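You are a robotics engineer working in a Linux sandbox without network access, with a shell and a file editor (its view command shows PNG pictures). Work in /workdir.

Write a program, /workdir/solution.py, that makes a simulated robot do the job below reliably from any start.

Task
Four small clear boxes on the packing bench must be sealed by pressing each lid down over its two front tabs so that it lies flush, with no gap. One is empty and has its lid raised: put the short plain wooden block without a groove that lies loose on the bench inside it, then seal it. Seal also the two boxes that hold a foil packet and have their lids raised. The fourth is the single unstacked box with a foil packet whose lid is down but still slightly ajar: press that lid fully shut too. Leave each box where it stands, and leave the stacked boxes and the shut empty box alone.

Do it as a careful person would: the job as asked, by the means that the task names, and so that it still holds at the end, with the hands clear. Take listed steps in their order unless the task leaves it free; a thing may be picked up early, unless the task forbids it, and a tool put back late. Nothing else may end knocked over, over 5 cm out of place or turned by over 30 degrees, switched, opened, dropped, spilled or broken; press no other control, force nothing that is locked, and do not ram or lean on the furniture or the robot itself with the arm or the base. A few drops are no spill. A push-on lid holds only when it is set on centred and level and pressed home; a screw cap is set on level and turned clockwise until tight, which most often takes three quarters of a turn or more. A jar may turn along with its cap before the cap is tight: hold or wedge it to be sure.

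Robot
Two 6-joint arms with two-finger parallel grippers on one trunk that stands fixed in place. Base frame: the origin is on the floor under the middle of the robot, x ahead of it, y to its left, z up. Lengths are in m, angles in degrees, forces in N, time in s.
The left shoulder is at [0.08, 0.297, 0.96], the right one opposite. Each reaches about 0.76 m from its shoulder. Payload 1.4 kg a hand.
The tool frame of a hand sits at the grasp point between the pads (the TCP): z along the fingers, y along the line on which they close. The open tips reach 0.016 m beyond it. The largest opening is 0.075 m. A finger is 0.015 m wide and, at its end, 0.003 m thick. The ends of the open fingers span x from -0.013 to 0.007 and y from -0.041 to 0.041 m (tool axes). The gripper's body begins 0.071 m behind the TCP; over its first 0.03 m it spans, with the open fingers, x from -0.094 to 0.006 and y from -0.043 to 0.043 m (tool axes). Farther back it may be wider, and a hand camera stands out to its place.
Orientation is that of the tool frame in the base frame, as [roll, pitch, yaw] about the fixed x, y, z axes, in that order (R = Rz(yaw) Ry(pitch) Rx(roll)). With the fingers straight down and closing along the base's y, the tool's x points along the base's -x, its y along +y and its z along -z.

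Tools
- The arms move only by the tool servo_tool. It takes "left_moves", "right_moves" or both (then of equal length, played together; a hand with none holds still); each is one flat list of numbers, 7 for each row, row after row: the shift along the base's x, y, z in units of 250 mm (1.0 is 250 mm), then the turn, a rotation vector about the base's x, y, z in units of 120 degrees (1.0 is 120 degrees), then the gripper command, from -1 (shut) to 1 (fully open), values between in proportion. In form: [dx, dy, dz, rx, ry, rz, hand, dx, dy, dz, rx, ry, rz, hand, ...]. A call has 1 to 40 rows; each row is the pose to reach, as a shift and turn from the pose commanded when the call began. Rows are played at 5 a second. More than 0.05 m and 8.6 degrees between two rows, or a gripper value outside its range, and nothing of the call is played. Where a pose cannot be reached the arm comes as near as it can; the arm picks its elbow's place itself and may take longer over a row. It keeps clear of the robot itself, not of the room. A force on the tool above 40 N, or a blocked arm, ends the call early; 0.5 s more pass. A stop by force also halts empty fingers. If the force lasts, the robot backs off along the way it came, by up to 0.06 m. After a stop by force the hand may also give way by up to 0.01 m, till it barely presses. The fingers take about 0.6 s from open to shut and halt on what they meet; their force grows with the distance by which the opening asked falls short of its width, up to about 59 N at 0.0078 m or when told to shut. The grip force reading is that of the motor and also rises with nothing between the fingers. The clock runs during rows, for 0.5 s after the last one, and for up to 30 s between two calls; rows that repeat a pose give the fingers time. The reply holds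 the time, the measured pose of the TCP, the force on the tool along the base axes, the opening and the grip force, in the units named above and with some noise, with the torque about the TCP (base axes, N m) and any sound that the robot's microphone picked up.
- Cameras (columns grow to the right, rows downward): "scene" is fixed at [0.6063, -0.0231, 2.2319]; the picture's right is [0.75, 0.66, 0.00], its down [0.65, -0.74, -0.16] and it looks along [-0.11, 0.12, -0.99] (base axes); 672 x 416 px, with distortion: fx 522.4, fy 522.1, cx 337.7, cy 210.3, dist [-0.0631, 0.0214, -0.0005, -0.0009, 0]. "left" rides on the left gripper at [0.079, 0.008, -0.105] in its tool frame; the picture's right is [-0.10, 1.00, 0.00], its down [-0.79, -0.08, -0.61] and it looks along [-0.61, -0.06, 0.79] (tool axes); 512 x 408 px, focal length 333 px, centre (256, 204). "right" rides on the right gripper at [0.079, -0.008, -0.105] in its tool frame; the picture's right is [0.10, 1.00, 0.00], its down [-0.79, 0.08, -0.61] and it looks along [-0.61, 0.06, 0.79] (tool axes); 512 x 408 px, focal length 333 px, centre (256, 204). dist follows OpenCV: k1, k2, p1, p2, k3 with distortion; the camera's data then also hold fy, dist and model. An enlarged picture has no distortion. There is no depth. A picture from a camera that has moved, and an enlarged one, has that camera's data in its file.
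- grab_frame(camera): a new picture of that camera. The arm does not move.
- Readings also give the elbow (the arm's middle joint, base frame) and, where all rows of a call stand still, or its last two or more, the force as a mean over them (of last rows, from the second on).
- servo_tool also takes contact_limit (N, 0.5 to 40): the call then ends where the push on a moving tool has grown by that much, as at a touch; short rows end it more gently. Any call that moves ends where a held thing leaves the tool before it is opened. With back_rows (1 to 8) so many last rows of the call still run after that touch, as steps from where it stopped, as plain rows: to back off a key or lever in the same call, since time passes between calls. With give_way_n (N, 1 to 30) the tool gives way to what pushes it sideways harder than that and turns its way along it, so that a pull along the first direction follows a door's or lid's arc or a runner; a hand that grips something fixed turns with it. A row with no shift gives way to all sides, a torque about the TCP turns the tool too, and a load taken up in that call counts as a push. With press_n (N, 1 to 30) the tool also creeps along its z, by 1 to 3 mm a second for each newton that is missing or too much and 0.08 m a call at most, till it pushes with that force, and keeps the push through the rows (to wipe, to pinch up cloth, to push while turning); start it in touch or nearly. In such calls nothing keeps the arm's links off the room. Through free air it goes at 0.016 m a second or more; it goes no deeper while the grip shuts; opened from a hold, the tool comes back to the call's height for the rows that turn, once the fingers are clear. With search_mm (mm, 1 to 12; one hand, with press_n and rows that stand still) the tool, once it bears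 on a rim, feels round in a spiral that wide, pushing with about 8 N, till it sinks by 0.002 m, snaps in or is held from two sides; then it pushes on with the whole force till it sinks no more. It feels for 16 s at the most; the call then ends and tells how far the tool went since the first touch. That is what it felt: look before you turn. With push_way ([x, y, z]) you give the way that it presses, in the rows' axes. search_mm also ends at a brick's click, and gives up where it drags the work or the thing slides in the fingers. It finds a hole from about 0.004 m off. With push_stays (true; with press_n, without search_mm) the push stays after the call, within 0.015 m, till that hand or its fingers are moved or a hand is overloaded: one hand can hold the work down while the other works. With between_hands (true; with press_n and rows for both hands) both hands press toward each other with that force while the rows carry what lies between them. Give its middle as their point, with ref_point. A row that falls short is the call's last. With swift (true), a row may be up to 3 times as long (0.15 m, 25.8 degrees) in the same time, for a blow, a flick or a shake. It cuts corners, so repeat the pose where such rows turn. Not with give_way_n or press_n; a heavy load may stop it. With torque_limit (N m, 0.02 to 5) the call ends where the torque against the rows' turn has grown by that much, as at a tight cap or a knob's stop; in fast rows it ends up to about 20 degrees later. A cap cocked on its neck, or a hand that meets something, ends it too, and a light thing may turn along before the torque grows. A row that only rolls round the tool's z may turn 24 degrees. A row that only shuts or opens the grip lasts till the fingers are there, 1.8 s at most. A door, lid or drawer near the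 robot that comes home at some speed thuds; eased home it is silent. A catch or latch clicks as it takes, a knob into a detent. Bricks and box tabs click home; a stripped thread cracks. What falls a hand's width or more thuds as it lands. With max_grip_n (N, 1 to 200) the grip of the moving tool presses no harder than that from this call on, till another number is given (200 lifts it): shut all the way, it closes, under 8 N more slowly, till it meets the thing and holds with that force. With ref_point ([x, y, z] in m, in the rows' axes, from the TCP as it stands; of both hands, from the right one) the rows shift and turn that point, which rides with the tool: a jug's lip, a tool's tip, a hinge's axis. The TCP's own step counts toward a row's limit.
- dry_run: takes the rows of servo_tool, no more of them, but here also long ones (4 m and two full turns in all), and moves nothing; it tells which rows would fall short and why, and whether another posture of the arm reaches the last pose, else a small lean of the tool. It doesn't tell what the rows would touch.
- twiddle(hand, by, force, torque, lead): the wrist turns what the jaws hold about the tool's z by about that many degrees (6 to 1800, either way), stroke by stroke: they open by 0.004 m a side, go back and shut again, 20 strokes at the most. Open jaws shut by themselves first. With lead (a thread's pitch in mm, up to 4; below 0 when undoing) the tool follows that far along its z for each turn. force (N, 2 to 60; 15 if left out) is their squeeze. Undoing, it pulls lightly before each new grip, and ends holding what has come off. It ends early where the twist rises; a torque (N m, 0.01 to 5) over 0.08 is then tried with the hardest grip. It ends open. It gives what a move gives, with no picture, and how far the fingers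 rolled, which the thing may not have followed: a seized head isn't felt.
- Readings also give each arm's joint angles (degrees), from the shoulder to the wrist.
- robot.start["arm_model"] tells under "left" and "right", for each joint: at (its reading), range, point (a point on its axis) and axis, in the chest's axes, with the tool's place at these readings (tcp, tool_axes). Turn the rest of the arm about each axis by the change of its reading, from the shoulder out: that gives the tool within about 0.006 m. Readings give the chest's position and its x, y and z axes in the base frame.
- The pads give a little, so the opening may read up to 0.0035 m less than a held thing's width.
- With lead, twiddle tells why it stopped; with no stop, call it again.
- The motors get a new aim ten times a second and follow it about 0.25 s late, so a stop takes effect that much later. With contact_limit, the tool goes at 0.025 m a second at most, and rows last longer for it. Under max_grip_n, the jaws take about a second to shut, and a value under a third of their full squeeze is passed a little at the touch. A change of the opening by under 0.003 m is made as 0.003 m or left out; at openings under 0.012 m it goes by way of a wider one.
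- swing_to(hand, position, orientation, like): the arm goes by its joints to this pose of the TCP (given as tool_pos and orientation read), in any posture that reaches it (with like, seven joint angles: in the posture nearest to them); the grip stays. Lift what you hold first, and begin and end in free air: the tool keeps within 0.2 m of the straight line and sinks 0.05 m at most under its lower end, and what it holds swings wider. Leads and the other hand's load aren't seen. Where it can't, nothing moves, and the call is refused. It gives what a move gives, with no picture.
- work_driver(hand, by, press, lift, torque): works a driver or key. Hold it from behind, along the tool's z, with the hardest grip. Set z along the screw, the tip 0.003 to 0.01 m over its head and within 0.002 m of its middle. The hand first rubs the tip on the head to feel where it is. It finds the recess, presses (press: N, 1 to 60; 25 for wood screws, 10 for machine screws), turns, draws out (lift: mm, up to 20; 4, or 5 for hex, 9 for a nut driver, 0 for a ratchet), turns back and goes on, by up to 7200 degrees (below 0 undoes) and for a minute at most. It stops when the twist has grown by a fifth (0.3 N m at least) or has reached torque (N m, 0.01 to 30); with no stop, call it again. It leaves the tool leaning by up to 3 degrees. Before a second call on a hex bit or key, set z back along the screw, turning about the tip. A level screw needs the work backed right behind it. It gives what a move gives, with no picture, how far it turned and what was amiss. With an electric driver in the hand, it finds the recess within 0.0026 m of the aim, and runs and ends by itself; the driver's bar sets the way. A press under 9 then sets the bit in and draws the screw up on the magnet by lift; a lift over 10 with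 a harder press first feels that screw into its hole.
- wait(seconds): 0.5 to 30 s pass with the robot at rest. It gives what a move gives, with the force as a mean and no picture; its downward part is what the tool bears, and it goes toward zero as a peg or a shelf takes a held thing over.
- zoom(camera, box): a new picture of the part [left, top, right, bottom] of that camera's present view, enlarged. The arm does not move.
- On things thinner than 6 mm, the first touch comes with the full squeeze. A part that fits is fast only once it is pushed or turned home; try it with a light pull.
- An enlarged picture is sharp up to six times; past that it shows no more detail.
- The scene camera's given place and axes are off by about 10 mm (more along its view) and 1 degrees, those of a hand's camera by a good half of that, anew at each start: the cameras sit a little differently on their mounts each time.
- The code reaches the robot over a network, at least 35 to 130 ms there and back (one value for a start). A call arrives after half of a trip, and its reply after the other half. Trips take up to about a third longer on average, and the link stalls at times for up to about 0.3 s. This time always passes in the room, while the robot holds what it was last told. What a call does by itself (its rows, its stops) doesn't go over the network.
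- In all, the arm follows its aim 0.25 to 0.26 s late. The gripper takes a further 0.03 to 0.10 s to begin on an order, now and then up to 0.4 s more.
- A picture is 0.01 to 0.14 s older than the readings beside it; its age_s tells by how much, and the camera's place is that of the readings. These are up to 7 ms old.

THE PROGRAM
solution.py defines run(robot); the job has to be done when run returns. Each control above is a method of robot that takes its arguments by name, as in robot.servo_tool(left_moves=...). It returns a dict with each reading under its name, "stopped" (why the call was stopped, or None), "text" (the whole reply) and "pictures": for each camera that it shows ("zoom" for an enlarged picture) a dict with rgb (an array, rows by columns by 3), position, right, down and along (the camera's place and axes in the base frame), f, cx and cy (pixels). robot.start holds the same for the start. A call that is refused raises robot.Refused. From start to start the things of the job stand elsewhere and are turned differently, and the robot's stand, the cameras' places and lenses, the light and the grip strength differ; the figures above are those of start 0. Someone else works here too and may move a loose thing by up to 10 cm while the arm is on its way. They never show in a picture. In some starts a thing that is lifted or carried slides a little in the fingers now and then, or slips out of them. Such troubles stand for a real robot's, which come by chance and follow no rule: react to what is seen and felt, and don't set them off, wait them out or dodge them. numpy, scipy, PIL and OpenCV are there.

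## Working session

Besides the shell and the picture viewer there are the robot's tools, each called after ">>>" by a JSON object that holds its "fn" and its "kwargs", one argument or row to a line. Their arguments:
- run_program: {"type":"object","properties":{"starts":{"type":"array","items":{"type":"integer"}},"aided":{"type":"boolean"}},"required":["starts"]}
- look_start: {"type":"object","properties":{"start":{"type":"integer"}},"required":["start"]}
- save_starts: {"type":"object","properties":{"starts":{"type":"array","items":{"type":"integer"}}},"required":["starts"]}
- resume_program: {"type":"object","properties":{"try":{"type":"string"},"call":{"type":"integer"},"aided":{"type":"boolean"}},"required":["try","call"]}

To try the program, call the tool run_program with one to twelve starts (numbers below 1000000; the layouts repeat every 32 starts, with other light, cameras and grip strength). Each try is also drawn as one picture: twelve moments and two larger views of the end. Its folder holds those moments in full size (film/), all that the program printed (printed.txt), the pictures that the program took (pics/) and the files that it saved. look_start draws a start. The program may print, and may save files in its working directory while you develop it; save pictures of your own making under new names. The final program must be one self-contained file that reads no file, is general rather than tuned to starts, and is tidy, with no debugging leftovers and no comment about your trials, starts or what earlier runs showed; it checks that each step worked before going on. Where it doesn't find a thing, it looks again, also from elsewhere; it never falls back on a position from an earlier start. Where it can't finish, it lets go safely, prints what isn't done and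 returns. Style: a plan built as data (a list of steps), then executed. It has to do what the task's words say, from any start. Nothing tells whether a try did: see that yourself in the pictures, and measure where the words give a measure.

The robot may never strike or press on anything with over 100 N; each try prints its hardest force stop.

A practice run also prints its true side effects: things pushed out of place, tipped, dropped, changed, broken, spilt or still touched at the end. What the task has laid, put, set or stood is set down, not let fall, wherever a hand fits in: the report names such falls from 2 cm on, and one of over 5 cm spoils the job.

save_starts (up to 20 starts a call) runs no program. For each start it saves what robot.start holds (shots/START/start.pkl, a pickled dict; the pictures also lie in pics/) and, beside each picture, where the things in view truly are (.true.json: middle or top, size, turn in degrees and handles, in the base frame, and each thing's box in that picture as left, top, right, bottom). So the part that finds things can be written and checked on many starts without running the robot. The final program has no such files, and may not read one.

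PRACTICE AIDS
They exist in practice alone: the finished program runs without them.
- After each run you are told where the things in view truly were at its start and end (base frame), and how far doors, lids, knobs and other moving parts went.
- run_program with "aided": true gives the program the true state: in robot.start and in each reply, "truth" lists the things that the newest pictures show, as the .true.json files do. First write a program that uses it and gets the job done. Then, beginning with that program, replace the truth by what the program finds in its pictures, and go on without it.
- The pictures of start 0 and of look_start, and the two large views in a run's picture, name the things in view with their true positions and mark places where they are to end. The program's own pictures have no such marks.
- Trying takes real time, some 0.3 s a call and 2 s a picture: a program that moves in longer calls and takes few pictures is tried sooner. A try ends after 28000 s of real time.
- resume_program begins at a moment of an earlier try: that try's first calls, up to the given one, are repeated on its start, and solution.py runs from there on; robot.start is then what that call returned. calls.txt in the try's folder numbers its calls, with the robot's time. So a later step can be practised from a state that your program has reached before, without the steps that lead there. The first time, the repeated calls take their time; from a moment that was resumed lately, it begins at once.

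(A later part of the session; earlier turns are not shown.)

```bash
cd /workdir && cat src/p0_head.py src/p1_vision.py src/p2_things.py
```

```text
"""Put the loose block into the empty clear box, then seal the four boxes.

The overhead camera finds the things, a hand camera measures each one again just before it is
touched, and every step of the plan is checked by sight, by the grip's width or by the click of
the tabs.  Lengths are in metres and angles in radians.
"""
from dataclasses import dataclass, replace
from functools import cached_property, partial
from itertools import product

import cv2
import numpy as np
from scipy.spatial.transform import Rotation

DEG = np.pi / 180
UP = np.array([0.0, 0.0, 1.0])

BENCH = 0.76                                # nominal height of the bench top
BLOCK = np.array([0.095, 0.025, 0.022])     # length, width and height of the block
HINGE = 0.052                               # from a box's middle back to its hinge
HALF_WIDTH = 0.0755                         # half of a box's length along the hinge
RIM = 0.027                                 # height of rim and hinge over the box's foot
LID_TOP = 0.008                             # height of a shut lid's face over the hinge
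AJAR = 3.8 * DEG                            # the angle of a lid that rests on its tabs
UPRIGHT = 82 * DEG                          # the usual angle of a raised lid
RAISED = 15 * DEG                           # beyond this angle a lid counts as raised


class Trouble(Exception):
    """A step cannot go on as planned."""


# ---------------------------------------------------------------- geometry

def unit(vector):
    vector = np.asarray(vector, float)
    return vector / np.linalg.norm(vector, axis=-1, keepdims=True)


def heading(angle):
    return np.array([np.cos(angle), np.sin(angle), 0.0])


def bearing(vector):
    return np.arctan2(vector[1], vector[0])


def wrap(angle, period=2 * np.pi):
    return (angle + period / 2) % period - period / 2


def turn(rotation_vector):
    return Rotation.from_rotvec(rotation_vector).as_matrix()


def turn_of(matrix):
    return Rotation.from_matrix(matrix).as_rotvec()


def apart(pose, other):
    """The distance and the angle between two poses, each a position and a matrix of axes."""
    return np.linalg.norm([pose[0] - other[0], turn_of(pose[1] @ other[1].T)], axis=1)


# ---------------------------------------------------------------- pictures

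DIRECTIONS = 12                             # line directions that are told apart in a picture
AREA = (0.08, 1.1, -0.75, 0.8)              # x and y limits of what is searched from above
PIXEL = 0.0012                              # size of a pixel in a view from above


class View:
    """A picture without distortion, and the camera that took it."""

    def __init__(self, picture):
        self.rgb = np.array(picture["rgb"], np.uint8, order="C")
        self.position = np.array(picture["position"], float)
        self.axes = np.column_stack([picture["right"], picture["down"], picture["along"]])
        self.focal = picture["f"]
        self.centre = np.array([picture["cx"], picture["cy"]]) - 0.5

    def matrix(self):
        lens = np.array([[self.focal, 0, self.centre[0]], [0, self.focal, self.centre[1]], UP])
        return lens @ np.linalg.inv(self.axes)

    def paste(self, piece):
        """Draw in another picture that was taken from the same place."""
        cv2.warpPerspective(piece.rgb, self.matrix() @ np.linalg.inv(piece.matrix()), self.rgb.shape[1::-1],
                            self.rgb, cv2.INTER_LINEAR, cv2.BORDER_TRANSPARENT)

    def halved(self):
        right, down, along = self.axes.T
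        cx, cy = self.centre / 2 + 0.5
        return View(dict(rgb=cv2.pyrDown(self.rgb), position=self.position, right=right, down=down, along=along,
                         f=self.focal / 2, cx=cx, cy=cy))

    def project(self, points):
        seen = (points - self.position) @ self.axes
        return self.centre + self.focal * seen[..., :2] / np.maximum(seen[..., 2:], 0.01)

    def rays(self, pixels):
        return (pixels - self.centre) / self.focal @ self.axes[:, :2].T + self.axes[:, 2]

    def on_level(self, pixels, height):
        rays = self.rays(pixels)
        return self.position + rays * (height - self.position[2]) / np.minimum(rays[..., 2:], -0.01)

    @cached_property
    def colour(self):
        """Logarithmic colour, balanced so that the grey bench is zero."""
        logs = np.log(cv2.GaussianBlur(self.rgb.astype(np.float32), (0, 0), 0.6) + 20)
        light = logs.mean(2)
        bright = light >= np.median(light[light > light.min()])
        for most_colour in (0.3, 0.17):
            grey = bright & (np.ptp(logs, axis=2) < most_colour)
            logs = logs - np.median(logs[grey | ~grey.any()], axis=0)
        return logs

    @cached_property
    def tint(self):
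        """How much of the plastic's faint lavender each pixel shows."""
        tint = self.colour @ np.float32([0.3, -1.0, 0.7])
        return np.clip(tint, -0.02, 0.3) * np.clip((self.colour.mean(2) + 0.9) / 0.3, 0, 1)

    @cached_property
    def glare(self):
        """Where shining foil drowns the tint of any plastic over it."""
        red, _, blue = np.moveaxis(self.colour, -1, 0)
        return ((self.rgb[..., 0] > 250) | (red > 0.1)) & (red - blue > 0.04)

    @cached_property
    def lines(self):
        """For each direction, a map from 0 to 1 of thin lavender lines: the edges of the boxes."""
        rows, columns = np.mgrid[-9:10, -9:10].astype(np.float32)
        maps = []
        for angle in np.arange(DIRECTIONS) * np.pi / DIRECTIONS:
            along = columns * np.cos(angle) + rows * np.sin(angle)
            across = rows * np.cos(angle) - columns * np.sin(angle)
            kernels = [np.exp(-along ** 2 / 18 - (across - side) ** 2) for side in (0, 3, -3)]
            middle, *sides = (cv2.filter2D(self.tint, -1, k / k.sum()) for k in kernels)
            steps = middle - np.array(sides)
            ridge = np.maximum(steps.min(0) + 0.15 * np.minimum(steps.max(0), 0.08) - 0.002, 0)
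            maps.append(ridge / (ridge + 0.015) * np.clip(middle / 0.02, 0, 1))
        return np.array(maps, np.float32)

    @cached_property
    def coarse_lines(self):
        return np.array([cv2.pyrDown(each) for each in self.lines])

    def strokes(self, points, tangents):
        """The pixels and the direction numbers of short pieces of line."""
        pixels = self.project(points)
        way = self.project(points + 0.002 * tangents) - pixels
        return pixels, np.round(np.arctan2(way[..., 1], way[..., 0]) * DIRECTIONS / np.pi) % DIRECTIONS

    def support(self, points, tangents):
        """How well the picture shows each piece of line of each of several outlines."""
        pixels, direction = self.strokes(points, tangents)
        height, width = self.rgb.shape[:2]
        column, row = np.moveaxis(pixels, -1, 0).astype(np.float32)
        row = np.where((row >= 0) & (row < height - 1), row + np.float32(direction * height), -9)
        return cv2.remap(self.lines.reshape(-1, width), column, row, cv2.INTER_LINEAR)

    def votes(self, points, tangents, anchor):
        """The support of one outline with its anchor at every second pixel of the picture."""
        pixels, direction = self.strokes(points, tangents)
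        offsets = np.round((pixels - self.project(anchor)) / 2).astype(int)
        total = np.zeros_like(self.coarse_lines[0])
        height, width = total.shape
        for (du, dv), k in zip(offsets, direction.astype(int)):
            if abs(du) < width and abs(dv) < height:
                source = self.coarse_lines[k, max(dv, 0):height + dv, max(du, 0):width + du]
                total[max(-dv, 0):height - dv, max(-du, 0):width - du] += source
        return total / len(points)

    def sample(self, image, points):
        pixels = np.float32(self.project(points))
        values = cv2.remap(np.float32(image), pixels.reshape(-1, *pixels.shape[-2:]), None, cv2.INTER_LINEAR)
        return values.reshape(points.shape[:-1] + image.shape[2:])


def downward_view(pieces):
    """Pictures that were taken from one place, joined into a view straight down on the bench."""
    near, far, right, left = AREA
    x, y, z = position = pieces[0].position
    blank = np.zeros((int((far - near) / PIXEL), int((left - right) / PIXEL), 3))
    view = View(dict(rgb=blank, position=position, right=[0, -1, 0], down=[-1, 0, 0], along=-UP,
                     f=(z - BENCH - RIM) / PIXEL, cx=(left - y) / PIXEL, cy=(far - x) / PIXEL))
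    for piece in pieces:
        view.paste(piece)
    return view


def maximise(score, start, spread, samples=150, rounds=16):
    """Cross-entropy search; score rates many vectors at once.  Gives the best score and vector."""
    random = np.random.default_rng(0)
    mean, cover = start, np.diag(np.square(spread))
    best = score(start[None])[0], start
    for _ in range(rounds):
        tried = random.multivariate_normal(mean, cover, samples, method="eigh")
        scores = score(tried)
        elite = np.argsort(-scores)[:samples // 10]
        if scores[elite[0]] > best[0]:
            best = scores[elite[0]], tried[elite[0]]
        steps = tried[elite] - mean
        mean, cover = tried[elite].mean(0), 0.3 * cover + 0.7 * steps.T @ steps / len(elite)
    return best


# ---------------------------------------------------------------- the boxes

# The edges of a box as rounded rectangles: half depth, half width, corner radius, height over the hinge.
EDGES = {
    "rim": (0.0508, 0.0755, 0.0125, -0.0022),
    "foot": (0.0462, 0.0714, 0.0102, -0.0244),
    "floor": (0.0362, 0.0615, 0.0072, -0.0266),
    "lid rim": (0.0505, 0.0758, 0.0135, 0.0007),
    "lid top": (0.0480, 0.0727, 0.0117, 0.0065),
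    "lid panel": (0.0343, 0.0573, 0.0068, 0.0075),
}


class Outline:
    """Points and tangents along some of a box's edges.

    A pose is the middle of the rim (3), the box's tilt about x and y, the bearing of its hinge
    side and the lid's angle.
    """

    def __init__(self, names):
        points, tangents, on_lid = [], [], []
        for name, side in product(names, range(4)):
            depth, width, radius, height = EDGES[name]
            out, half, count = (width, depth, 10) if side % 2 else (depth, width, 16)
            pieces = [(y, 0.0) for y in np.linspace(radius - half, half - radius, count)]
            pieces += [(half - radius, 30 * DEG), (half - radius, 60 * DEG)]
            quarter = turn(UP * side * 90 * DEG)
            for y, angle in pieces:
                points.append(quarter @ ([out - radius, y, height] + radius * heading(angle)))
                tangents.append(quarter @ heading(angle + 90 * DEG))
                on_lid.append(name.startswith("lid"))
        self.points = np.array(points) - [HINGE, 0, 0]
        self.tangents, self.on_lid = np.array(tangents), np.array(on_lid)

    def at(self, poses):
        body = turn(poses[:, 3:6] * [1, 1, 0]) @ turn(poses[:, 3:6] * UP)
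        lid = body @ turn(poses[:, 6:] * [0, 1, 0])
        points, tangents = (
            np.concatenate([each[~self.on_lid] @ body.swapaxes(1, 2),
                            each[self.on_lid] @ lid.swapaxes(1, 2)], axis=1)
            for each in (self.points, self.tangents))
        return points + (poses[:, :3] + HINGE * body[:, :, 0])[:, None], tangents

    def match(self, view, poses):
        return view.support(*self.at(poses)).mean(1)

    def votes(self, view, pose):
        points, tangents = self.at(pose[None])
        return view.votes(points[0], tangents[0], pose[:3])


YAWS = np.arange(0, 180, 3) * DEG
RIM_OUTLINE = Outline(["rim"])
EMPTY_OUTLINE = Outline(EDGES)
FILLED_OUTLINE = Outline([name for name in EDGES if name != "floor"])


@dataclass(eq=False)
class Box:
    middle: np.ndarray                      # of the rim
    yaw: float                              # bearing from the middle to the hinge
    lid: float                              # 0 when shut
    score: float = 0.0
    foil: bool = True
    presses: int = 0
    clicked: bool = False
    rechecked: bool = False

    @property
    def pose(self):
        return np.r_[self.middle, 0, 0, self.yaw, self.lid]

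    @property
    def axes(self):
        return turn(UP * self.yaw)

    @property
    def raised(self):
        return self.lid > RAISED

    def points(self, local):
        return self.middle + np.asarray(local) @ self.axes.T

    def surrounds(self, points):
        """Whether all the points lie within the rim, as seen from above."""
        return np.all(abs((points - self.middle) @ self.axes[:, :2]) < [HINGE - 0.002, HALF_WIDTH - 0.002])

    def on_lid(self, angle, radius, sideways=0.0, above=0.0):
        """A point over the outer face of the lid, with the lid at the given angle."""
        return self.points([HINGE, 0, 0] + turn([0, angle, 0]) @ [-radius, sideways, LID_TOP + above])

    def body(self):
        """The box without its lid as a list of solids (middle, axes, half sizes)."""
        return [(self.points([0, 0, -RIM / 2]), self.axes, [HINGE, HALF_WIDTH, RIM / 2])]

    def walls(self):
        sizes = [([HINGE - 0.003, 0, 0], [0.003, HALF_WIDTH]), ([0, HALF_WIDTH - 0.003, 0], [HINGE, 0.003])]
        return [(self.points(sign * np.array(place) - UP * RIM / 2), self.axes, [*half, RIM / 2])
                for place, half in sizes for sign in (-1, 1)]

    def cover(self):
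        """The lid and the loops on its front edge as solids."""
        axes = self.axes @ turn([0, self.lid, 0])
        return [(self.on_lid(self.lid, HINGE, 0, -0.005), axes, [HINGE, HALF_WIDTH, 0.005]),
                (self.on_lid(self.lid, 2 * HINGE, 0, -0.016), axes, [0.002, 0.052, 0.008])]


def grid(half_x, half_y, height, step=0.004):
    xs, ys = (np.linspace(-half, half, int(2 * half / step) + 1) for half in (half_x, half_y))
    return np.array(list(product(xs, ys, [height])))


def ring(half_x, half_y, width):
    """Points in a strip of the given width round a rectangle."""
    points = grid(half_x + width, half_y + width, 0)
    return points[(abs(points[:, 0]) > half_x) | (abs(points[:, 1]) > half_y)]


def likeness(view, pose):
    """The correlation between the tint around a box and the layers of plastic that this pose would show."""
    pixels = view.project(FILLED_OUTLINE.at(pose[None])[0][0])
    border = 0.03 * view.focal / np.linalg.norm(pose[:3] - view.position)
    (left, top), (right, bottom) = np.int32(np.clip([pixels.min(0) - border, pixels.max(0) + border], 0, 9999))
    seen = np.clip(view.tint[top:bottom, left:right], 0, 0.08)
    if not seen.size:
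        return 0.0
    rim, _, lid, *_ = edges = np.split(np.int32(np.round(pixels - [left, top])), 5)
    layers = [cv2.polylines(np.zeros_like(seen), [edge], True, 1.0, 1 + int(border / 20)) for edge in edges]
    layers += [cv2.fillConvexPoly(np.zeros_like(seen), face, weight) for face, weight in ((rim, 0.1), (lid, 1.0))]
    drawn = cv2.GaussianBlur(np.minimum(sum(layers), 2), (0, 0), 1.0)
    near = cv2.distanceTransform(np.uint8(drawn == 0), cv2.DIST_L2, 3) < border
    near &= ~view.glare[top:bottom, left:right]
    return np.corrcoef(drawn[near], seen[near])[0, 1] if seen[near].any() else 0.0


def peaks(maps, count, radius):
    """The map's number and the pixel of the highest peaks in a stack of maps."""
    best = maps.max(0)
    for _ in range(count):
        row, column = np.unravel_index(best.argmax(), best.shape)
        cv2.circle(best, (int(column), int(row)), radius, 0, -1)
        yield maps[:, row, column].argmax(), np.array([column, row], float)


def open_box_poses(view):
    """Poses at which the thin edges of a box with its lid raised match a view from straight above."""
    below = np.r_[view.position[:2], BENCH + RIM]
    votes = np.array([RIM_OUTLINE.votes(view, np.r_[below, 0, 0, yaw, 0]) for yaw in YAWS])
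    for (number, pixel), flip in product(peaks(votes, 30, 12), (0, np.pi)):
        start = np.r_[view.on_level(2 * pixel, BENCH + RIM), 0, 0, YAWS[number] + flip, UPRIGHT]
        yield maximise(partial(FILLED_OUTLINE.match, view), start,
                       [0.003, 0.003, 0.006, 0, 0, 1.5 * DEG, 2 * DEG], 80, 10)[1]


def shut_box_poses(view):
    """Poses at which the tint of a lowered lid stands out from the bench in a view from straight above."""
    tinted = cv2.pyrDown(cv2.pyrDown(np.clip(view.tint / 0.03, 0, 1)))
    rows, columns = np.mgrid[-24:25, -24:25] * 4 * PIXEL
    contrasts = []
    for yaw in YAWS:
        local = np.dstack([rows, columns]) @ turn(UP * yaw)[:2, :2]
        beyond = (abs(local) - [HINGE + 0.002, HALF_WIDTH + 0.002]).max(2)
        kernel = np.float32(-beyond * np.exp(-np.square(beyond / 0.008)))
        contrasts.append(cv2.pyrUp(cv2.filter2D(tinted, -1, kernel)))
    for number, pixel in peaks(np.array(contrasts), 12, 20):
        yaw = YAWS[number]
        middle = view.on_level(2 * pixel, BENCH + RIM - 0.008) + 0.008 * UP
        yield np.r_[middle, 0, 0, yaw + np.pi * (heading(yaw) @ middle < 0), AJAR]


def find_boxes(view):
    """Every box in a view from straight above, the best match first."""
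    boxes = [Box(pose[:3], *pose[5:], likeness(view, pose))
             for pose in (*open_box_poses(view), *shut_box_poses(view))]
    kept = []
    for box in sorted(boxes, key=lambda box: -box.score):
        if all(np.linalg.norm((box.middle - other.middle)[:2]) > 0.09 for other in kept):
            inside = view.sample(view.colour, box.points(grid(0.03, 0.055, -0.006)))
            box.foil = np.mean(inside[:, 0] - inside[:, 1] > 0.1) > 0.2
            blue = np.mean(inside[:, 2] - inside[:, 0] > 0.3) > 0.2
            dark = np.median(view.sample(view.colour, box.points(ring(0.047, 0.071, 0.006)))[:, 1]) < -0.48
            if not (blue or dark):
                kept.append(box)
    return kept


def crowding(view, box):
    """The share of a box's near surroundings that is taken up by other clear boxes, or is not in view."""
    return 1 - view.sample((view.tint < 0.04) & view.rgb.any(2), box.points(ring(0.066, 0.09, 0.024))).mean()


def covered(view, box):
    """Whether the lid's tint lies over the strip just inside the box's rim."""
    return np.median(view.sample(view.tint, box.points(ring(0.036, 0.06, 0.009)))) > 0.022


def fit_box(view, box, doubt):
    """The match and the pose of a box in a hand camera's view; doubt is how far the pose may be off."""
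    outline = FILLED_OUTLINE if box.foil else EMPTY_OUTLINE
    expected = box.pose
    spread = np.r_[0.003, 0.003, 0.004, doubt[3:5] * 0.7, 1.2 * DEG, 1.5 * DEG * box.raised]

    def oddness(poses):
        return 0.002 * np.square((poses - expected)[..., 2:5] / doubt[2:5]).sum(-1)

    def best_of(seeds):
        fits = [maximise(lambda poses: outline.match(view, poses) - oddness(poses), seed, spread, 150, 20)
                for seed in seeds]
        return max(fits, key=lambda fit: fit[0] + 0.3 * likeness(view, fit[1]))

    guesses = []
    for draw in np.random.default_rng(0).normal(size=(40, 6)):
        pose = expected + np.r_[draw * doubt, 0]
        votes = outline.votes(view, pose)
        rows, columns = np.indices(votes.shape)
        column, row = view.project(box.middle) / 2
        votes *= np.hypot(columns - column, rows - row) < 40
        row, column = np.unravel_index(votes.argmax(), votes.shape)
        depth = (pose[:3] - view.position) @ view.axes[:, 2]
        pose[:3] = view.position + depth * view.rays(2.0 * np.array([column, row]))
        guesses.append((votes.max() - oddness(pose), pose))
    pose = best_of(pose for _, pose in sorted(guesses, key=lambda guess: -guess[0])[:5])[1]
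    if box.raised:
        swings = np.outer(np.arange(-25, 70) * DEG, np.eye(7)[6])
        pose = pose + swings[np.argmax(outline.match(view, pose + swings) - 0.02 * abs(swings[:, 6]))]
    along_sight = np.r_[unit(pose[:3] - view.position), 0, 0, 0, 0]
    return best_of(pose + step * along_sight for step in (-0.03, -0.015, 0, 0.015, 0.03))


def measure_box(view, box, doubt):
    """The pose of a box in a hand camera's view, with its lid as expected or else the other way; or None."""
    for guess in (box, replace(box, lid=AJAR if box.raised else UPRIGHT)):
        match, pose = fit_box(view, guess, doubt)
        if abs(pose[5] - box.yaw) > 3 * doubt[5]:
            match, pose = fit_box(view, replace(guess, middle=np.r_[pose[:2], box.middle[2]], yaw=pose[5]), doubt)
        on_bench = abs(pose[2] - BENCH - RIM) < 0.015 + 3 * doubt[2]
        lid_agrees = covered(view, Box(pose[:3], *pose[5:])) != guess.raised
        if match > 0.16 and match + likeness(view, pose) > 0.52 and on_bench and lid_agrees:
            return pose
    return None


def shift_of_box(view, box):
    """How far a box seems shifted in a view from close by; None if its place is in view but the box is not."""
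    view = view.halved()
    outline = FILLED_OUTLINE if box.foil else EMPTY_OUTLINE
    _, green, blue = np.moveaxis(view.colour, -1, 0)
    unhidden = (green > -1.0) & (green - blue < 0.24)       # by the fingers or the block

    def match(poses):
        points, tangents = outline.at(poses)
        oddness = np.square((poses[:, :3] - box.middle) / [0.1, 0.1, 0.05]).sum(1)
        return view.support(points, tangents).mean(1) / (view.sample(unhidden, points).mean(1) + 0.05) - oddness

    if view.sample(unhidden, outline.at(box.pose[None])[0]).mean() < 0.42:
        return np.zeros(3)
    score, pose = maximise(match, box.pose, [0.007, 0.007, 0.003, 0, 0, DEG, DEG * box.raised], 400, 12)
    return (pose[:3] - box.middle) * [1, 1, 0] if score > 0.14 else None


# ---------------------------------------------------------------- the block

MOST_MISFIT = 0.002
CORNERS = np.array(list(product((-0.5, 0.5), repeat=3))) * BLOCK
EDGE_ENDS = np.array([(first, first + bit) for first in range(8) for bit in (1, 2, 4) if not first & bit]).T


@dataclass
class Block:
    middle: np.ndarray
    axes: np.ndarray
    misfit: float = 0.0                     # mean distance between its outline and the one seen

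    @property
    def corners(self):
        return self.middle + CORNERS @ self.axes.T


def wood_patches(view):
    """The outlines of the patches that have the colour of fresh wood."""
    red, green, blue = np.moveaxis(view.colour, -1, 0)
    yellow = green - blue
    wood = (yellow > np.where(green > -1.1, 0.24, 0.32)) & (red > green) & (red - green < 0.5 * yellow)
    wood = cv2.morphologyEx(np.uint8(wood), cv2.MORPH_CLOSE, np.ones((3, 3)))
    wood = cv2.morphologyEx(wood, cv2.MORPH_OPEN, np.ones((5, 5)))
    contours = cv2.findContours(wood, cv2.RETR_EXTERNAL, cv2.CHAIN_APPROX_SIMPLE)[0]
    return [np.float32(contour[:, 0]) for contour in contours if cv2.contourArea(contour) > 500]


def fit_block(view, patch, guess, shifts, turns):
    """Match the block's silhouette to a patch; shifts and turns are its freedom along its own axes."""
    _, green, blue = np.moveaxis(view.colour, -1, 0)
    inside = cv2.fillPoly(np.zeros(green.shape, np.uint8), [np.int32(patch)], 1) > 0
    evidence = np.where(inside, 1, np.where(green - blue > 0.15, -0.2, -1))
    evidence *= np.clip((green + 1.2) / 0.4, 0.1, 1)        # fingers and deep shadow tell little
    sums = np.cumsum(evidence, axis=1)
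    rows = np.arange(max(patch[:, 1].min() - 80, 0), min(patch[:, 1].max() + 80, len(green)), dtype=np.float32)
    scale = (guess.middle - view.position) @ view.axes[:, 2] / view.focal / cv2.arcLength(patch, True)

    def misfit(changes):
        corners = CORNERS @ turn(changes[:, 3:]).swapaxes(1, 2) + changes[:, None, :3]
        (u0, u1), (v0, v1) = np.float32(view.project(corners @ guess.axes.T + guess.middle)).T[:, EDGE_ENDS, :, None]
        share = (rows - v0) / (v1 - v0 + 1e-3)
        crossings = np.where((share >= 0) & (share <= 1), u0 + share * (u1 - u0), np.nan)
        left, right = (sums[np.int32(rows), np.int32(np.nan_to_num(end.reduce(crossings)).clip(0, green.shape[1] - 1))]
                       for end in (np.fmin, np.fmax))
        return scale * (evidence[inside].sum() - (right - left).sum(1))

    freedom = np.r_[shifts, turns]
    change = maximise(lambda changes: -misfit(changes) - 1e-4 * np.square(changes / freedom).sum(1),
                      np.zeros(6), freedom / 2, 150, 20)[1]
    return Block(guess.middle + guess.axes @ change[:3], guess.axes @ turn(change[3:]), misfit(change[None])[0])


def lies_loose(view, block):
    """Whether a block is as bright as wood in the open and has the grey bench around it."""
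    red, green, blue = np.moveaxis(view.colour, -1, 0)
    bench = (abs(red - blue) < 0.25) & (green > -1.1)
    face, around = (block.middle + points @ block.axes.T
                    for points in (grid(0.04, 0.008, BLOCK[2] / 2), ring(0.055, 0.02, 0.015)))
    return np.median(view.sample(green, face)) > -0.82 and view.sample(bench, around).mean() > 0.35


def find_blocks(view):
    """Whatever looks like the block lying flat and loose on the bench, the best match first."""
    blocks = []
    for patch in wood_patches(view):
        flat = np.float32(view.on_level(patch, BENCH + BLOCK[2] / 2)[:, :2])
        centre, (length, width), angle = cv2.minAreaRect(flat)
        solid = cv2.contourArea(flat) > 0.6 * length * width
        if solid and 0.04 < max(length, width) < 0.13 and 0.015 < min(length, width) < 0.06:
            guess = Block(np.r_[centre, BENCH + BLOCK[2] / 2], turn(UP * (angle + 90 * (width > length)) * DEG))
            blocks.append(fit_block(view, patch, guess, [0.02, 0.02, 0.005], [1e-6, 1e-6, 15 * DEG]))
    blocks = [block for block in blocks if block.misfit < MOST_MISFIT and lies_loose(view, block)]
    return sorted(blocks, key=lambda block: block.misfit)


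def refit_block(view, guess, shifts, turns):
    """The block in a view from close by, near where it is expected, or None."""
    patches = [patch for patch in wood_patches(view)
               if cv2.pointPolygonTest(patch, view.project(guess.middle).tolist(), True) > -20]
    if not patches:
        return None
    block = fit_block(view, max(patches, key=cv2.contourArea), guess, shifts, turns)
    return block if block.misfit < MOST_MISFIT else None


def lies_in(block, box):
    return box.surrounds(block.corners) and block.middle[2] < box.middle[2] - 0.004
```

```bash
cd /workdir && cat src/p5_job.py
```

```text
# ---------------------------------------------------------------- the steps

EMPTY, FIRST, SECOND, FOURTH = "the empty box", "the first open box", "the second open box", "the ajar box"
KINDS = {EMPTY: (True, False), FIRST: (True, True), SECOND: (True, True), FOURTH: (False, True)}    # raised, foil
ATTEMPTS = 5
PRESS_FORCES = (13, 18, 23, 28, 33)         # N
WRIST_LAG = 22.5 * DEG                      # with a wrist much farther behind, the robot ends the push
PRESS_RADII = (0.074, 0.079)                # from the hinge; nearer to the front edge, a push would tip the box
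SEEING_NOISE = np.r_[0.008, 0.008, 0.004, np.array([0.7, 0.7, 1.0]) * DEG]


class Job:
    """The two arms, what is known about the things on the bench, and the steps that act on them."""

    def __init__(self, robot):
        self.robot = robot
        self.arms = [Arm(robot, side) for side in ("left", "right")]
        self.boxes, self.block = {}, None

    def solids(self, but):
        others = [box for box in self.boxes.values() if box is not but]
        return [solid for box in others for solid in box.body() + box.cover()]

    def distance(self, points):
        """The level distance from the nearer arm's base."""
        return np.min([np.linalg.norm((points - arm.linkage.base)[..., :2], axis=-1) for arm in self.arms], axis=0)

    def take_arm(self, choose):
        """The arm whose choice is the cheaper one, with the other arm out of its way."""
        costs = [choose(arm).cost + 0.3 * (arm.place == "parked") for arm in self.arms]
        if min(costs) >= IMPOSSIBLE:
            raise Trouble("it is out of reach")
        arm, other = self.arms[::1 if costs[0] <= costs[1] else -1]
        other.park()
        return arm

    def clear_hands(self):
        for arm in self.arms:
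            arm.park()

    # Finding things

    def overhead_pictures(self, extra_tiles):
        """Enlarged pieces of the overhead picture that cover all that the arms can reach."""
        self.clear_hands()
        scene = View(self.robot.start["pictures"]["scene"])
        near, far, right, left = AREA
        places = grid((far - near) / 2, (left - right) / 2, BENCH, 0.03) + [(far + near) / 2, (left + right) / 2, 0]
        places = places[self.distance(places) < 0.95]
        count = int(np.ceil(np.median((places - scene.position) @ scene.axes[:, 2]) / scene.focal / 0.0013))
        whole = np.array(scene.rgb.shape[1::-1])
        tile = whole / (count + extra_tiles)
        cells, hits = np.unique(scene.project(places) // tile, axis=0, return_counts=True)
        for corner in cells[hits > 3] * tile:
            if np.all(corner >= 0) and np.all(corner < whole - 1):
                limits = np.clip([corner - [6, 4], corner + tile + [6, 4]], 0, whole).astype(int)
                yield View(self.robot.zoom(camera="scene", box=limits.ravel().tolist())["pictures"]["zoom"])

    def views_from_above(self):
        """One view after another: the overhead camera's, a sharper one of it, then the hand cameras'."""
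        for extra_tiles in (0, 1):
            yield downward_view(list(self.overhead_pictures(extra_tiles)))
        for arm in self.arms:
            self.clear_hands()
            inward = -np.sign(arm.linkage.base[1])
            for reach, swing in ((0.33, -25), (0.33, 15), (0.33, 55), (0.62, 25), (0.62, 0), (0.62, -25)):
                yaw = inward * swing * DEG
                place = Box(arm.linkage.base * [1, 1, 0] + BENCH * UP + reach * heading(yaw), yaw, AJAR)
                arm.travel(*choose_lookout(arm, place, distance=0.36).pose(), OPEN)
                yield downward_view([arm.look(sharp=True)])

    def boxes_in(self, view):
        """The single boxes within reach that a view from above shows."""
        for box in find_boxes(view):
            box.middle = view.on_level(view.project(box.middle), BENCH + RIM)
            if box.score > 0.48 and (box.raised or crowding(view, box) < 0.3) and self.distance(box.middle) < 0.85:
                yield box

    def note_boxes(self, seen, noted):
        """Follow the known boxes that are not yet noted to where they were seen, and name the new ones."""
        pairs = [(np.linalg.norm((box.middle - found.middle)[:2]), box, found)
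                 for box in self.boxes.values() for found in seen]
        matched = []
        for gap, box, found in sorted(pairs, key=lambda pair: pair[0]):
            if gap < 0.125 and found in seen and box not in matched:
                if box not in noted:
                    box.middle, box.lid = found.middle, found.lid
                    box.yaw += wrap(found.yaw - box.yaw, np.pi)
                seen.remove(found)
                matched.append(box)
        for found, name in product(seen, KINDS):
            if name not in self.boxes and found not in matched and (found.raised, found.foil) == KINDS[name]:
                self.boxes[name] = found
                matched.append(found)
        noted.update(matched)

    def search(self, names, block=False):
        """Look from above till the named boxes, and the block if it is asked for, have been seen."""
        noted, self.block = set(), None
        for view in self.views_from_above():
            self.note_boxes(list(self.boxes_in(view)), noted)
            blocks = (found for found in find_blocks(view) if self.distance(found.middle) < 0.72)
            self.block = self.block or next(blocks, None)
            if all(self.boxes.get(name) in noted for name in names) and (self.block or not block):
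                return

    def inspect(self, arm, box):
        """Measure a box with the hand's camera; its being level on the bench also calibrates the arm."""
        used = []
        for _ in range(3):
            lookout = choose_lookout(arm, box, used)
            used.append(lookout.detail)
            arm.travel(*lookout.pose(), OPEN)
            view = arm.look(sharp=True)
            doubt = arm.uncertainty(box.middle, SEEING_NOISE)
            pose = measure_box(view, box, doubt)
            if pose is not None:
                discrepancy = pose[:6] - np.r_[box.middle[:2], BENCH + RIM, 0, 0, box.yaw]
                noise = np.where(abs(discrepancy) > 3 * doubt, 10, 1) * SEEING_NOISE
                pose[:6] -= arm.learn(pose[:3], discrepancy, noise)
                box.middle, box.yaw, box.lid = pose[:3], pose[5], pose[6]
                arm.place = box
                return view
        raise Trouble("the hand's camera does not show the box")

    @staticmethod
    def confirm(view, box):
        """Correct a box's place by a last look from close by, and give the correction.

        A close view can be too poor to show the box, so it calls for a new search only once.
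        """
        shift = shift_of_box(view, box)
        if shift is None:
            if box.rechecked:
                return np.zeros(3)
            box.rechecked = True
            raise Trouble("the box does not seem to be where it was")
        box.middle = box.middle + shift
        return shift

    def sight_block(self, arm):
        """Take a new picture of the block; gives how far it has shifted and the turn that it has made."""
        for block in find_blocks(arm.look()):
            shift = np.linalg.norm(block.middle - self.block.middle)
            twist = wrap(bearing(block.axes[:, 0]) - bearing(self.block.axes[:, 0]), np.pi)
            if shift < 0.15:
                self.block = block
                return shift, twist
        raise Trouble("the block is not where it was")

    @staticmethod
    def sight_held(arm, view, held):
        """Where the block now sits in the fingers, in tool axes."""
        if not arm.holds_block():
            raise Trouble("the block is not in the fingers")
        position, axes = arm.pose()
        block = refit_block(view, Block(position + axes @ held.middle, axes @ held.axes),
                            [0.02, 0.002, 0.01], [1e-6, 20 * DEG, 1e-6])
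        return Block((block.middle - position) @ axes, axes.T @ block.axes, block.misfit) if block else held

    # Moving the block

    def reach_around(self, arm, position, axes):
        """Lower the open fingers round the block; tells whether it then lies between them."""
        arm.glide((position + 0.035 * backing_off(axes), axes), opening=AROUND_BLOCK)
        for way_back in (0.024, 0.01, 0.0):
            arm.edge_to(position + way_back * backing_off(axes), axes)
        block = refit_block(arm.look(), self.block, [0.015, 0.015, 0.005], [1e-6, 1e-6, 10 * DEG])
        return block is not None and np.linalg.norm((block.middle - self.block.middle)[:2]) < 0.012

    def pick_block(self, arm, box):
        """Close in on the block, with a new picture from afar and one from near by, and grip it."""
        near = False
        for _ in range(10):
            grasp = choose_grasp(arm, self.block, box, self.solids(box))
            hover = grasp.pose((0.05 if near else 0.15) * backing_off(grasp.axes))
            aside = np.linalg.norm((hover[0] - arm.pose()[0])[:2])
            if not near or aside > 0.04 or apart(hover, arm.pose())[1] > 30 * DEG:
                arm.travel(*hover, OPEN)
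            if near:
                arm.glide(hover, opening=OPEN)
            offset = grasp.position - self.block.middle
            shift, twist = self.sight_block(arm)
            if not near or shift > 0.015 or abs(twist) > 10 * DEG:
                near = True
                continue
            twist = turn(UP * twist)
            if self.reach_around(arm, self.block.middle + twist @ offset, twist @ grasp.axes):
                arm.grip(SHUT)
                if arm.holds_block():
                    return grasp.detail
                arm.grip(AROUND_BLOCK)
            arm.glide(hover)
            near = False
        raise Trouble("the block could not be gripped")

    def lay_block(self, arm, box, held):
        """Carry the block low to the box, in under the lid and down onto its floor."""
        solids = self.solids(box)
        arm.glide(carrying(held, *arm.pose()))
        held = self.sight_held(arm, arm.look(), held)
        laying = choose_laying(arm, box, held, solids)
        arm.glide(*choose_route(arm, box, held, arm.pose(), laying.pose(), solids))
        held = self.sight_held(arm, arm.look(), held)
        arm.edge_to(*carrying(held, *choose_laying(arm, box, held, solids, 45 * DEG).pose()))
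        view = arm.look()
        self.confirm(view, box)
        held = self.sight_held(arm, view, held)
        laying = choose_laying(arm, box, held, solids, 45 * DEG)
        for height in (0.028, 0.012, 0.0):
            arm.edge_to(*laying.pose(height * UP))
        arm.grip(OFF_BLOCK)
        away = 0.02 * UP - 0.045 * laying.axes[:, 2]
        arm.glide(laying.pose(away), laying.pose(2 * away - 0.02 * box.axes[:, 0]))

    @staticmethod
    def put_back(arm):
        """Take the held block back along the way it came and let it go."""
        try:
            arm.follow(arm.trail[::-1])
        finally:
            arm.grip(OFF_BLOCK)

    def put_block_in(self, box):
        """Pick up the block, lay it in the box and see that it lies there."""
        def inside(view):
            return any(lies_in(block, box) for block in find_blocks(view))

        if self.block:
            arm = self.take_arm(lambda arm: choose_grasp(arm, self.block, box, self.solids(box)))
        else:
            arm = self.take_arm(lambda arm: choose_lookout(arm, box))
        if inside(self.inspect(arm, box)):
            return
        if not (self.block and box.raised):
            raise Trouble("the block was not found" if box.raised else "the lid is down")
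        held = self.pick_block(arm, box)
        arm.trail = [arm.ordered]
        try:
            self.lay_block(arm, box, held)
        finally:
            if arm.holds_block():
                self.put_back(arm)
        if not inside(self.inspect(arm, box)):
            raise Trouble("the block is not seen in the box")

    # Shutting a lid

    def pressing_arm(self, box):
        return self.take_arm(lambda arm: choose_press(arm, replace(box, lid=AJAR), PRESS_RADII[0], self.solids(box)))

    def lower_lid(self, box):
        """Push the raised lid over from behind and follow it down."""
        arm = self.take_arm(lambda arm: choose_sweep(arm, box, self.solids(box)))
        if arm.place is not box:
            self.inspect(arm, box)
        if box.raised:
            sweep, clicks = choose_sweep(arm, box, self.solids(box)), arm.clicks
            arm.travel(*sweep.pose(), SHUT)
            arm.glide(sweep.pose(0.045 * UP))
            shift = self.confirm(arm.look(), box)
            for height in (0.03, 0.0):
                arm.edge_to(*sweep.pose(shift + height * UP))
            arm.glide(*[(box.on_lid(angle, SWEEP_RADIUS, sweep.detail, 0.003) - sweep.axes @ TIP, sweep.axes)
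                        for angle in np.linspace(box.lid, 15 * DEG, 8)], speed=0.05)
            box.lid, box.clicked = AJAR, arm.clicks > clicks
        self.inspect(self.pressing_arm(box), box)
        if box.raised:
            raise Trouble("the lid is still raised")

    @staticmethod
    def bear_down(arm, clicks, wrist_lag):
        """Wind up the joints' springs for short pushes straight down, ever harder till something clicks."""
        touch = arm.tip()
        give = -arm.leverage(touch)[2, :6] / STIFFNESS      # radians for each newton
        rest = arm.joints + FRICTION * np.sign(give)
        try:
            for force in np.unique(np.minimum(PRESS_FORCES, wrist_lag / abs(give).max())):
                if arm.clicks == clicks and np.linalg.norm((arm.tip() - touch)[:2]) < 0.012:
                    arm.follow([rest + share * force * give for share in (0.5, 0.8, 1, 1, 1, 0)], TOP_SPEED)
        except Trouble as trouble:
            print(trouble)

    def press_lid(self, box):
        """Set the shut fingertips on the lid and press till its tabs click."""
        arm = self.pressing_arm(box)
        if arm.place is not box:
            self.inspect(arm, box)
        if box.raised:
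            self.lower_lid(box)
            raise Trouble("the lid had to be lowered first")
        press, clicks = choose_press(arm, box, PRESS_RADII[box.presses % 2], self.solids(box)), arm.clicks
        arm.travel(*press.pose(), SHUT)
        arm.glide(press.pose(0.035 * UP))
        shift = self.confirm(arm.look(), box)
        for height in (0.02, 0.007, -0.003):
            arm.edge_to(*press.pose(shift + height * UP))
        self.bear_down(arm, clicks, WRIST_LAG * (1.35 if box.presses else 1.0))
        box.presses += 1
        box.clicked |= arm.clicks > clicks
        position, axes = arm.pose()
        arm.glide((position + 0.04 * UP, axes))
        if not box.clicked:
            raise Trouble("the tabs did not click")


# ---------------------------------------------------------------- the plan

@dataclass
class Step:
    what: str
    box: str
    action: object
    needs_block: bool = False

    def __str__(self):
        return f"{self.what} {self.box}"


def make_plan():
    plan = [Step("put the block into", EMPTY, Job.put_block_in, needs_block=True)]
    for box in (EMPTY, FIRST, SECOND):
        plan += [Step("lower the lid of", box, Job.lower_lid), Step("press home the lid of", box, Job.press_lid)]
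    return plan + [Step("press home the lid of", FOURTH, Job.press_lid)]


def persist(robot, what, action):
    """Try an action, which is told the number of the attempt, till it works."""
    for attempt in range(ATTEMPTS):
        try:
            action(attempt)
            print("done:", what)
            return True
        except (Trouble, robot.Refused, ValueError, cv2.error) as trouble:
            print(f"could not {what}: {trouble}")
    return False


def carry_out(job, step, attempt):
    if step.box not in job.boxes:
        raise Trouble("it was not found")
    if attempt:
        job.search([], step.needs_block)
    step.action(job, job.boxes[step.box])


def run(robot):
    job = Job(robot)
    persist(robot, "look over the bench", lambda _: job.search(KINDS, block=True))
    undone = []
    for step in make_plan():
        blocked = any(earlier.box == step.box for earlier in undone)
        if blocked or not persist(robot, step, partial(carry_out, job, step)):
            undone.append(step)
    persist(robot, "clear the hands", lambda _: job.clear_hands())
    for step in undone:
        print("NOT DONE:", step)
```

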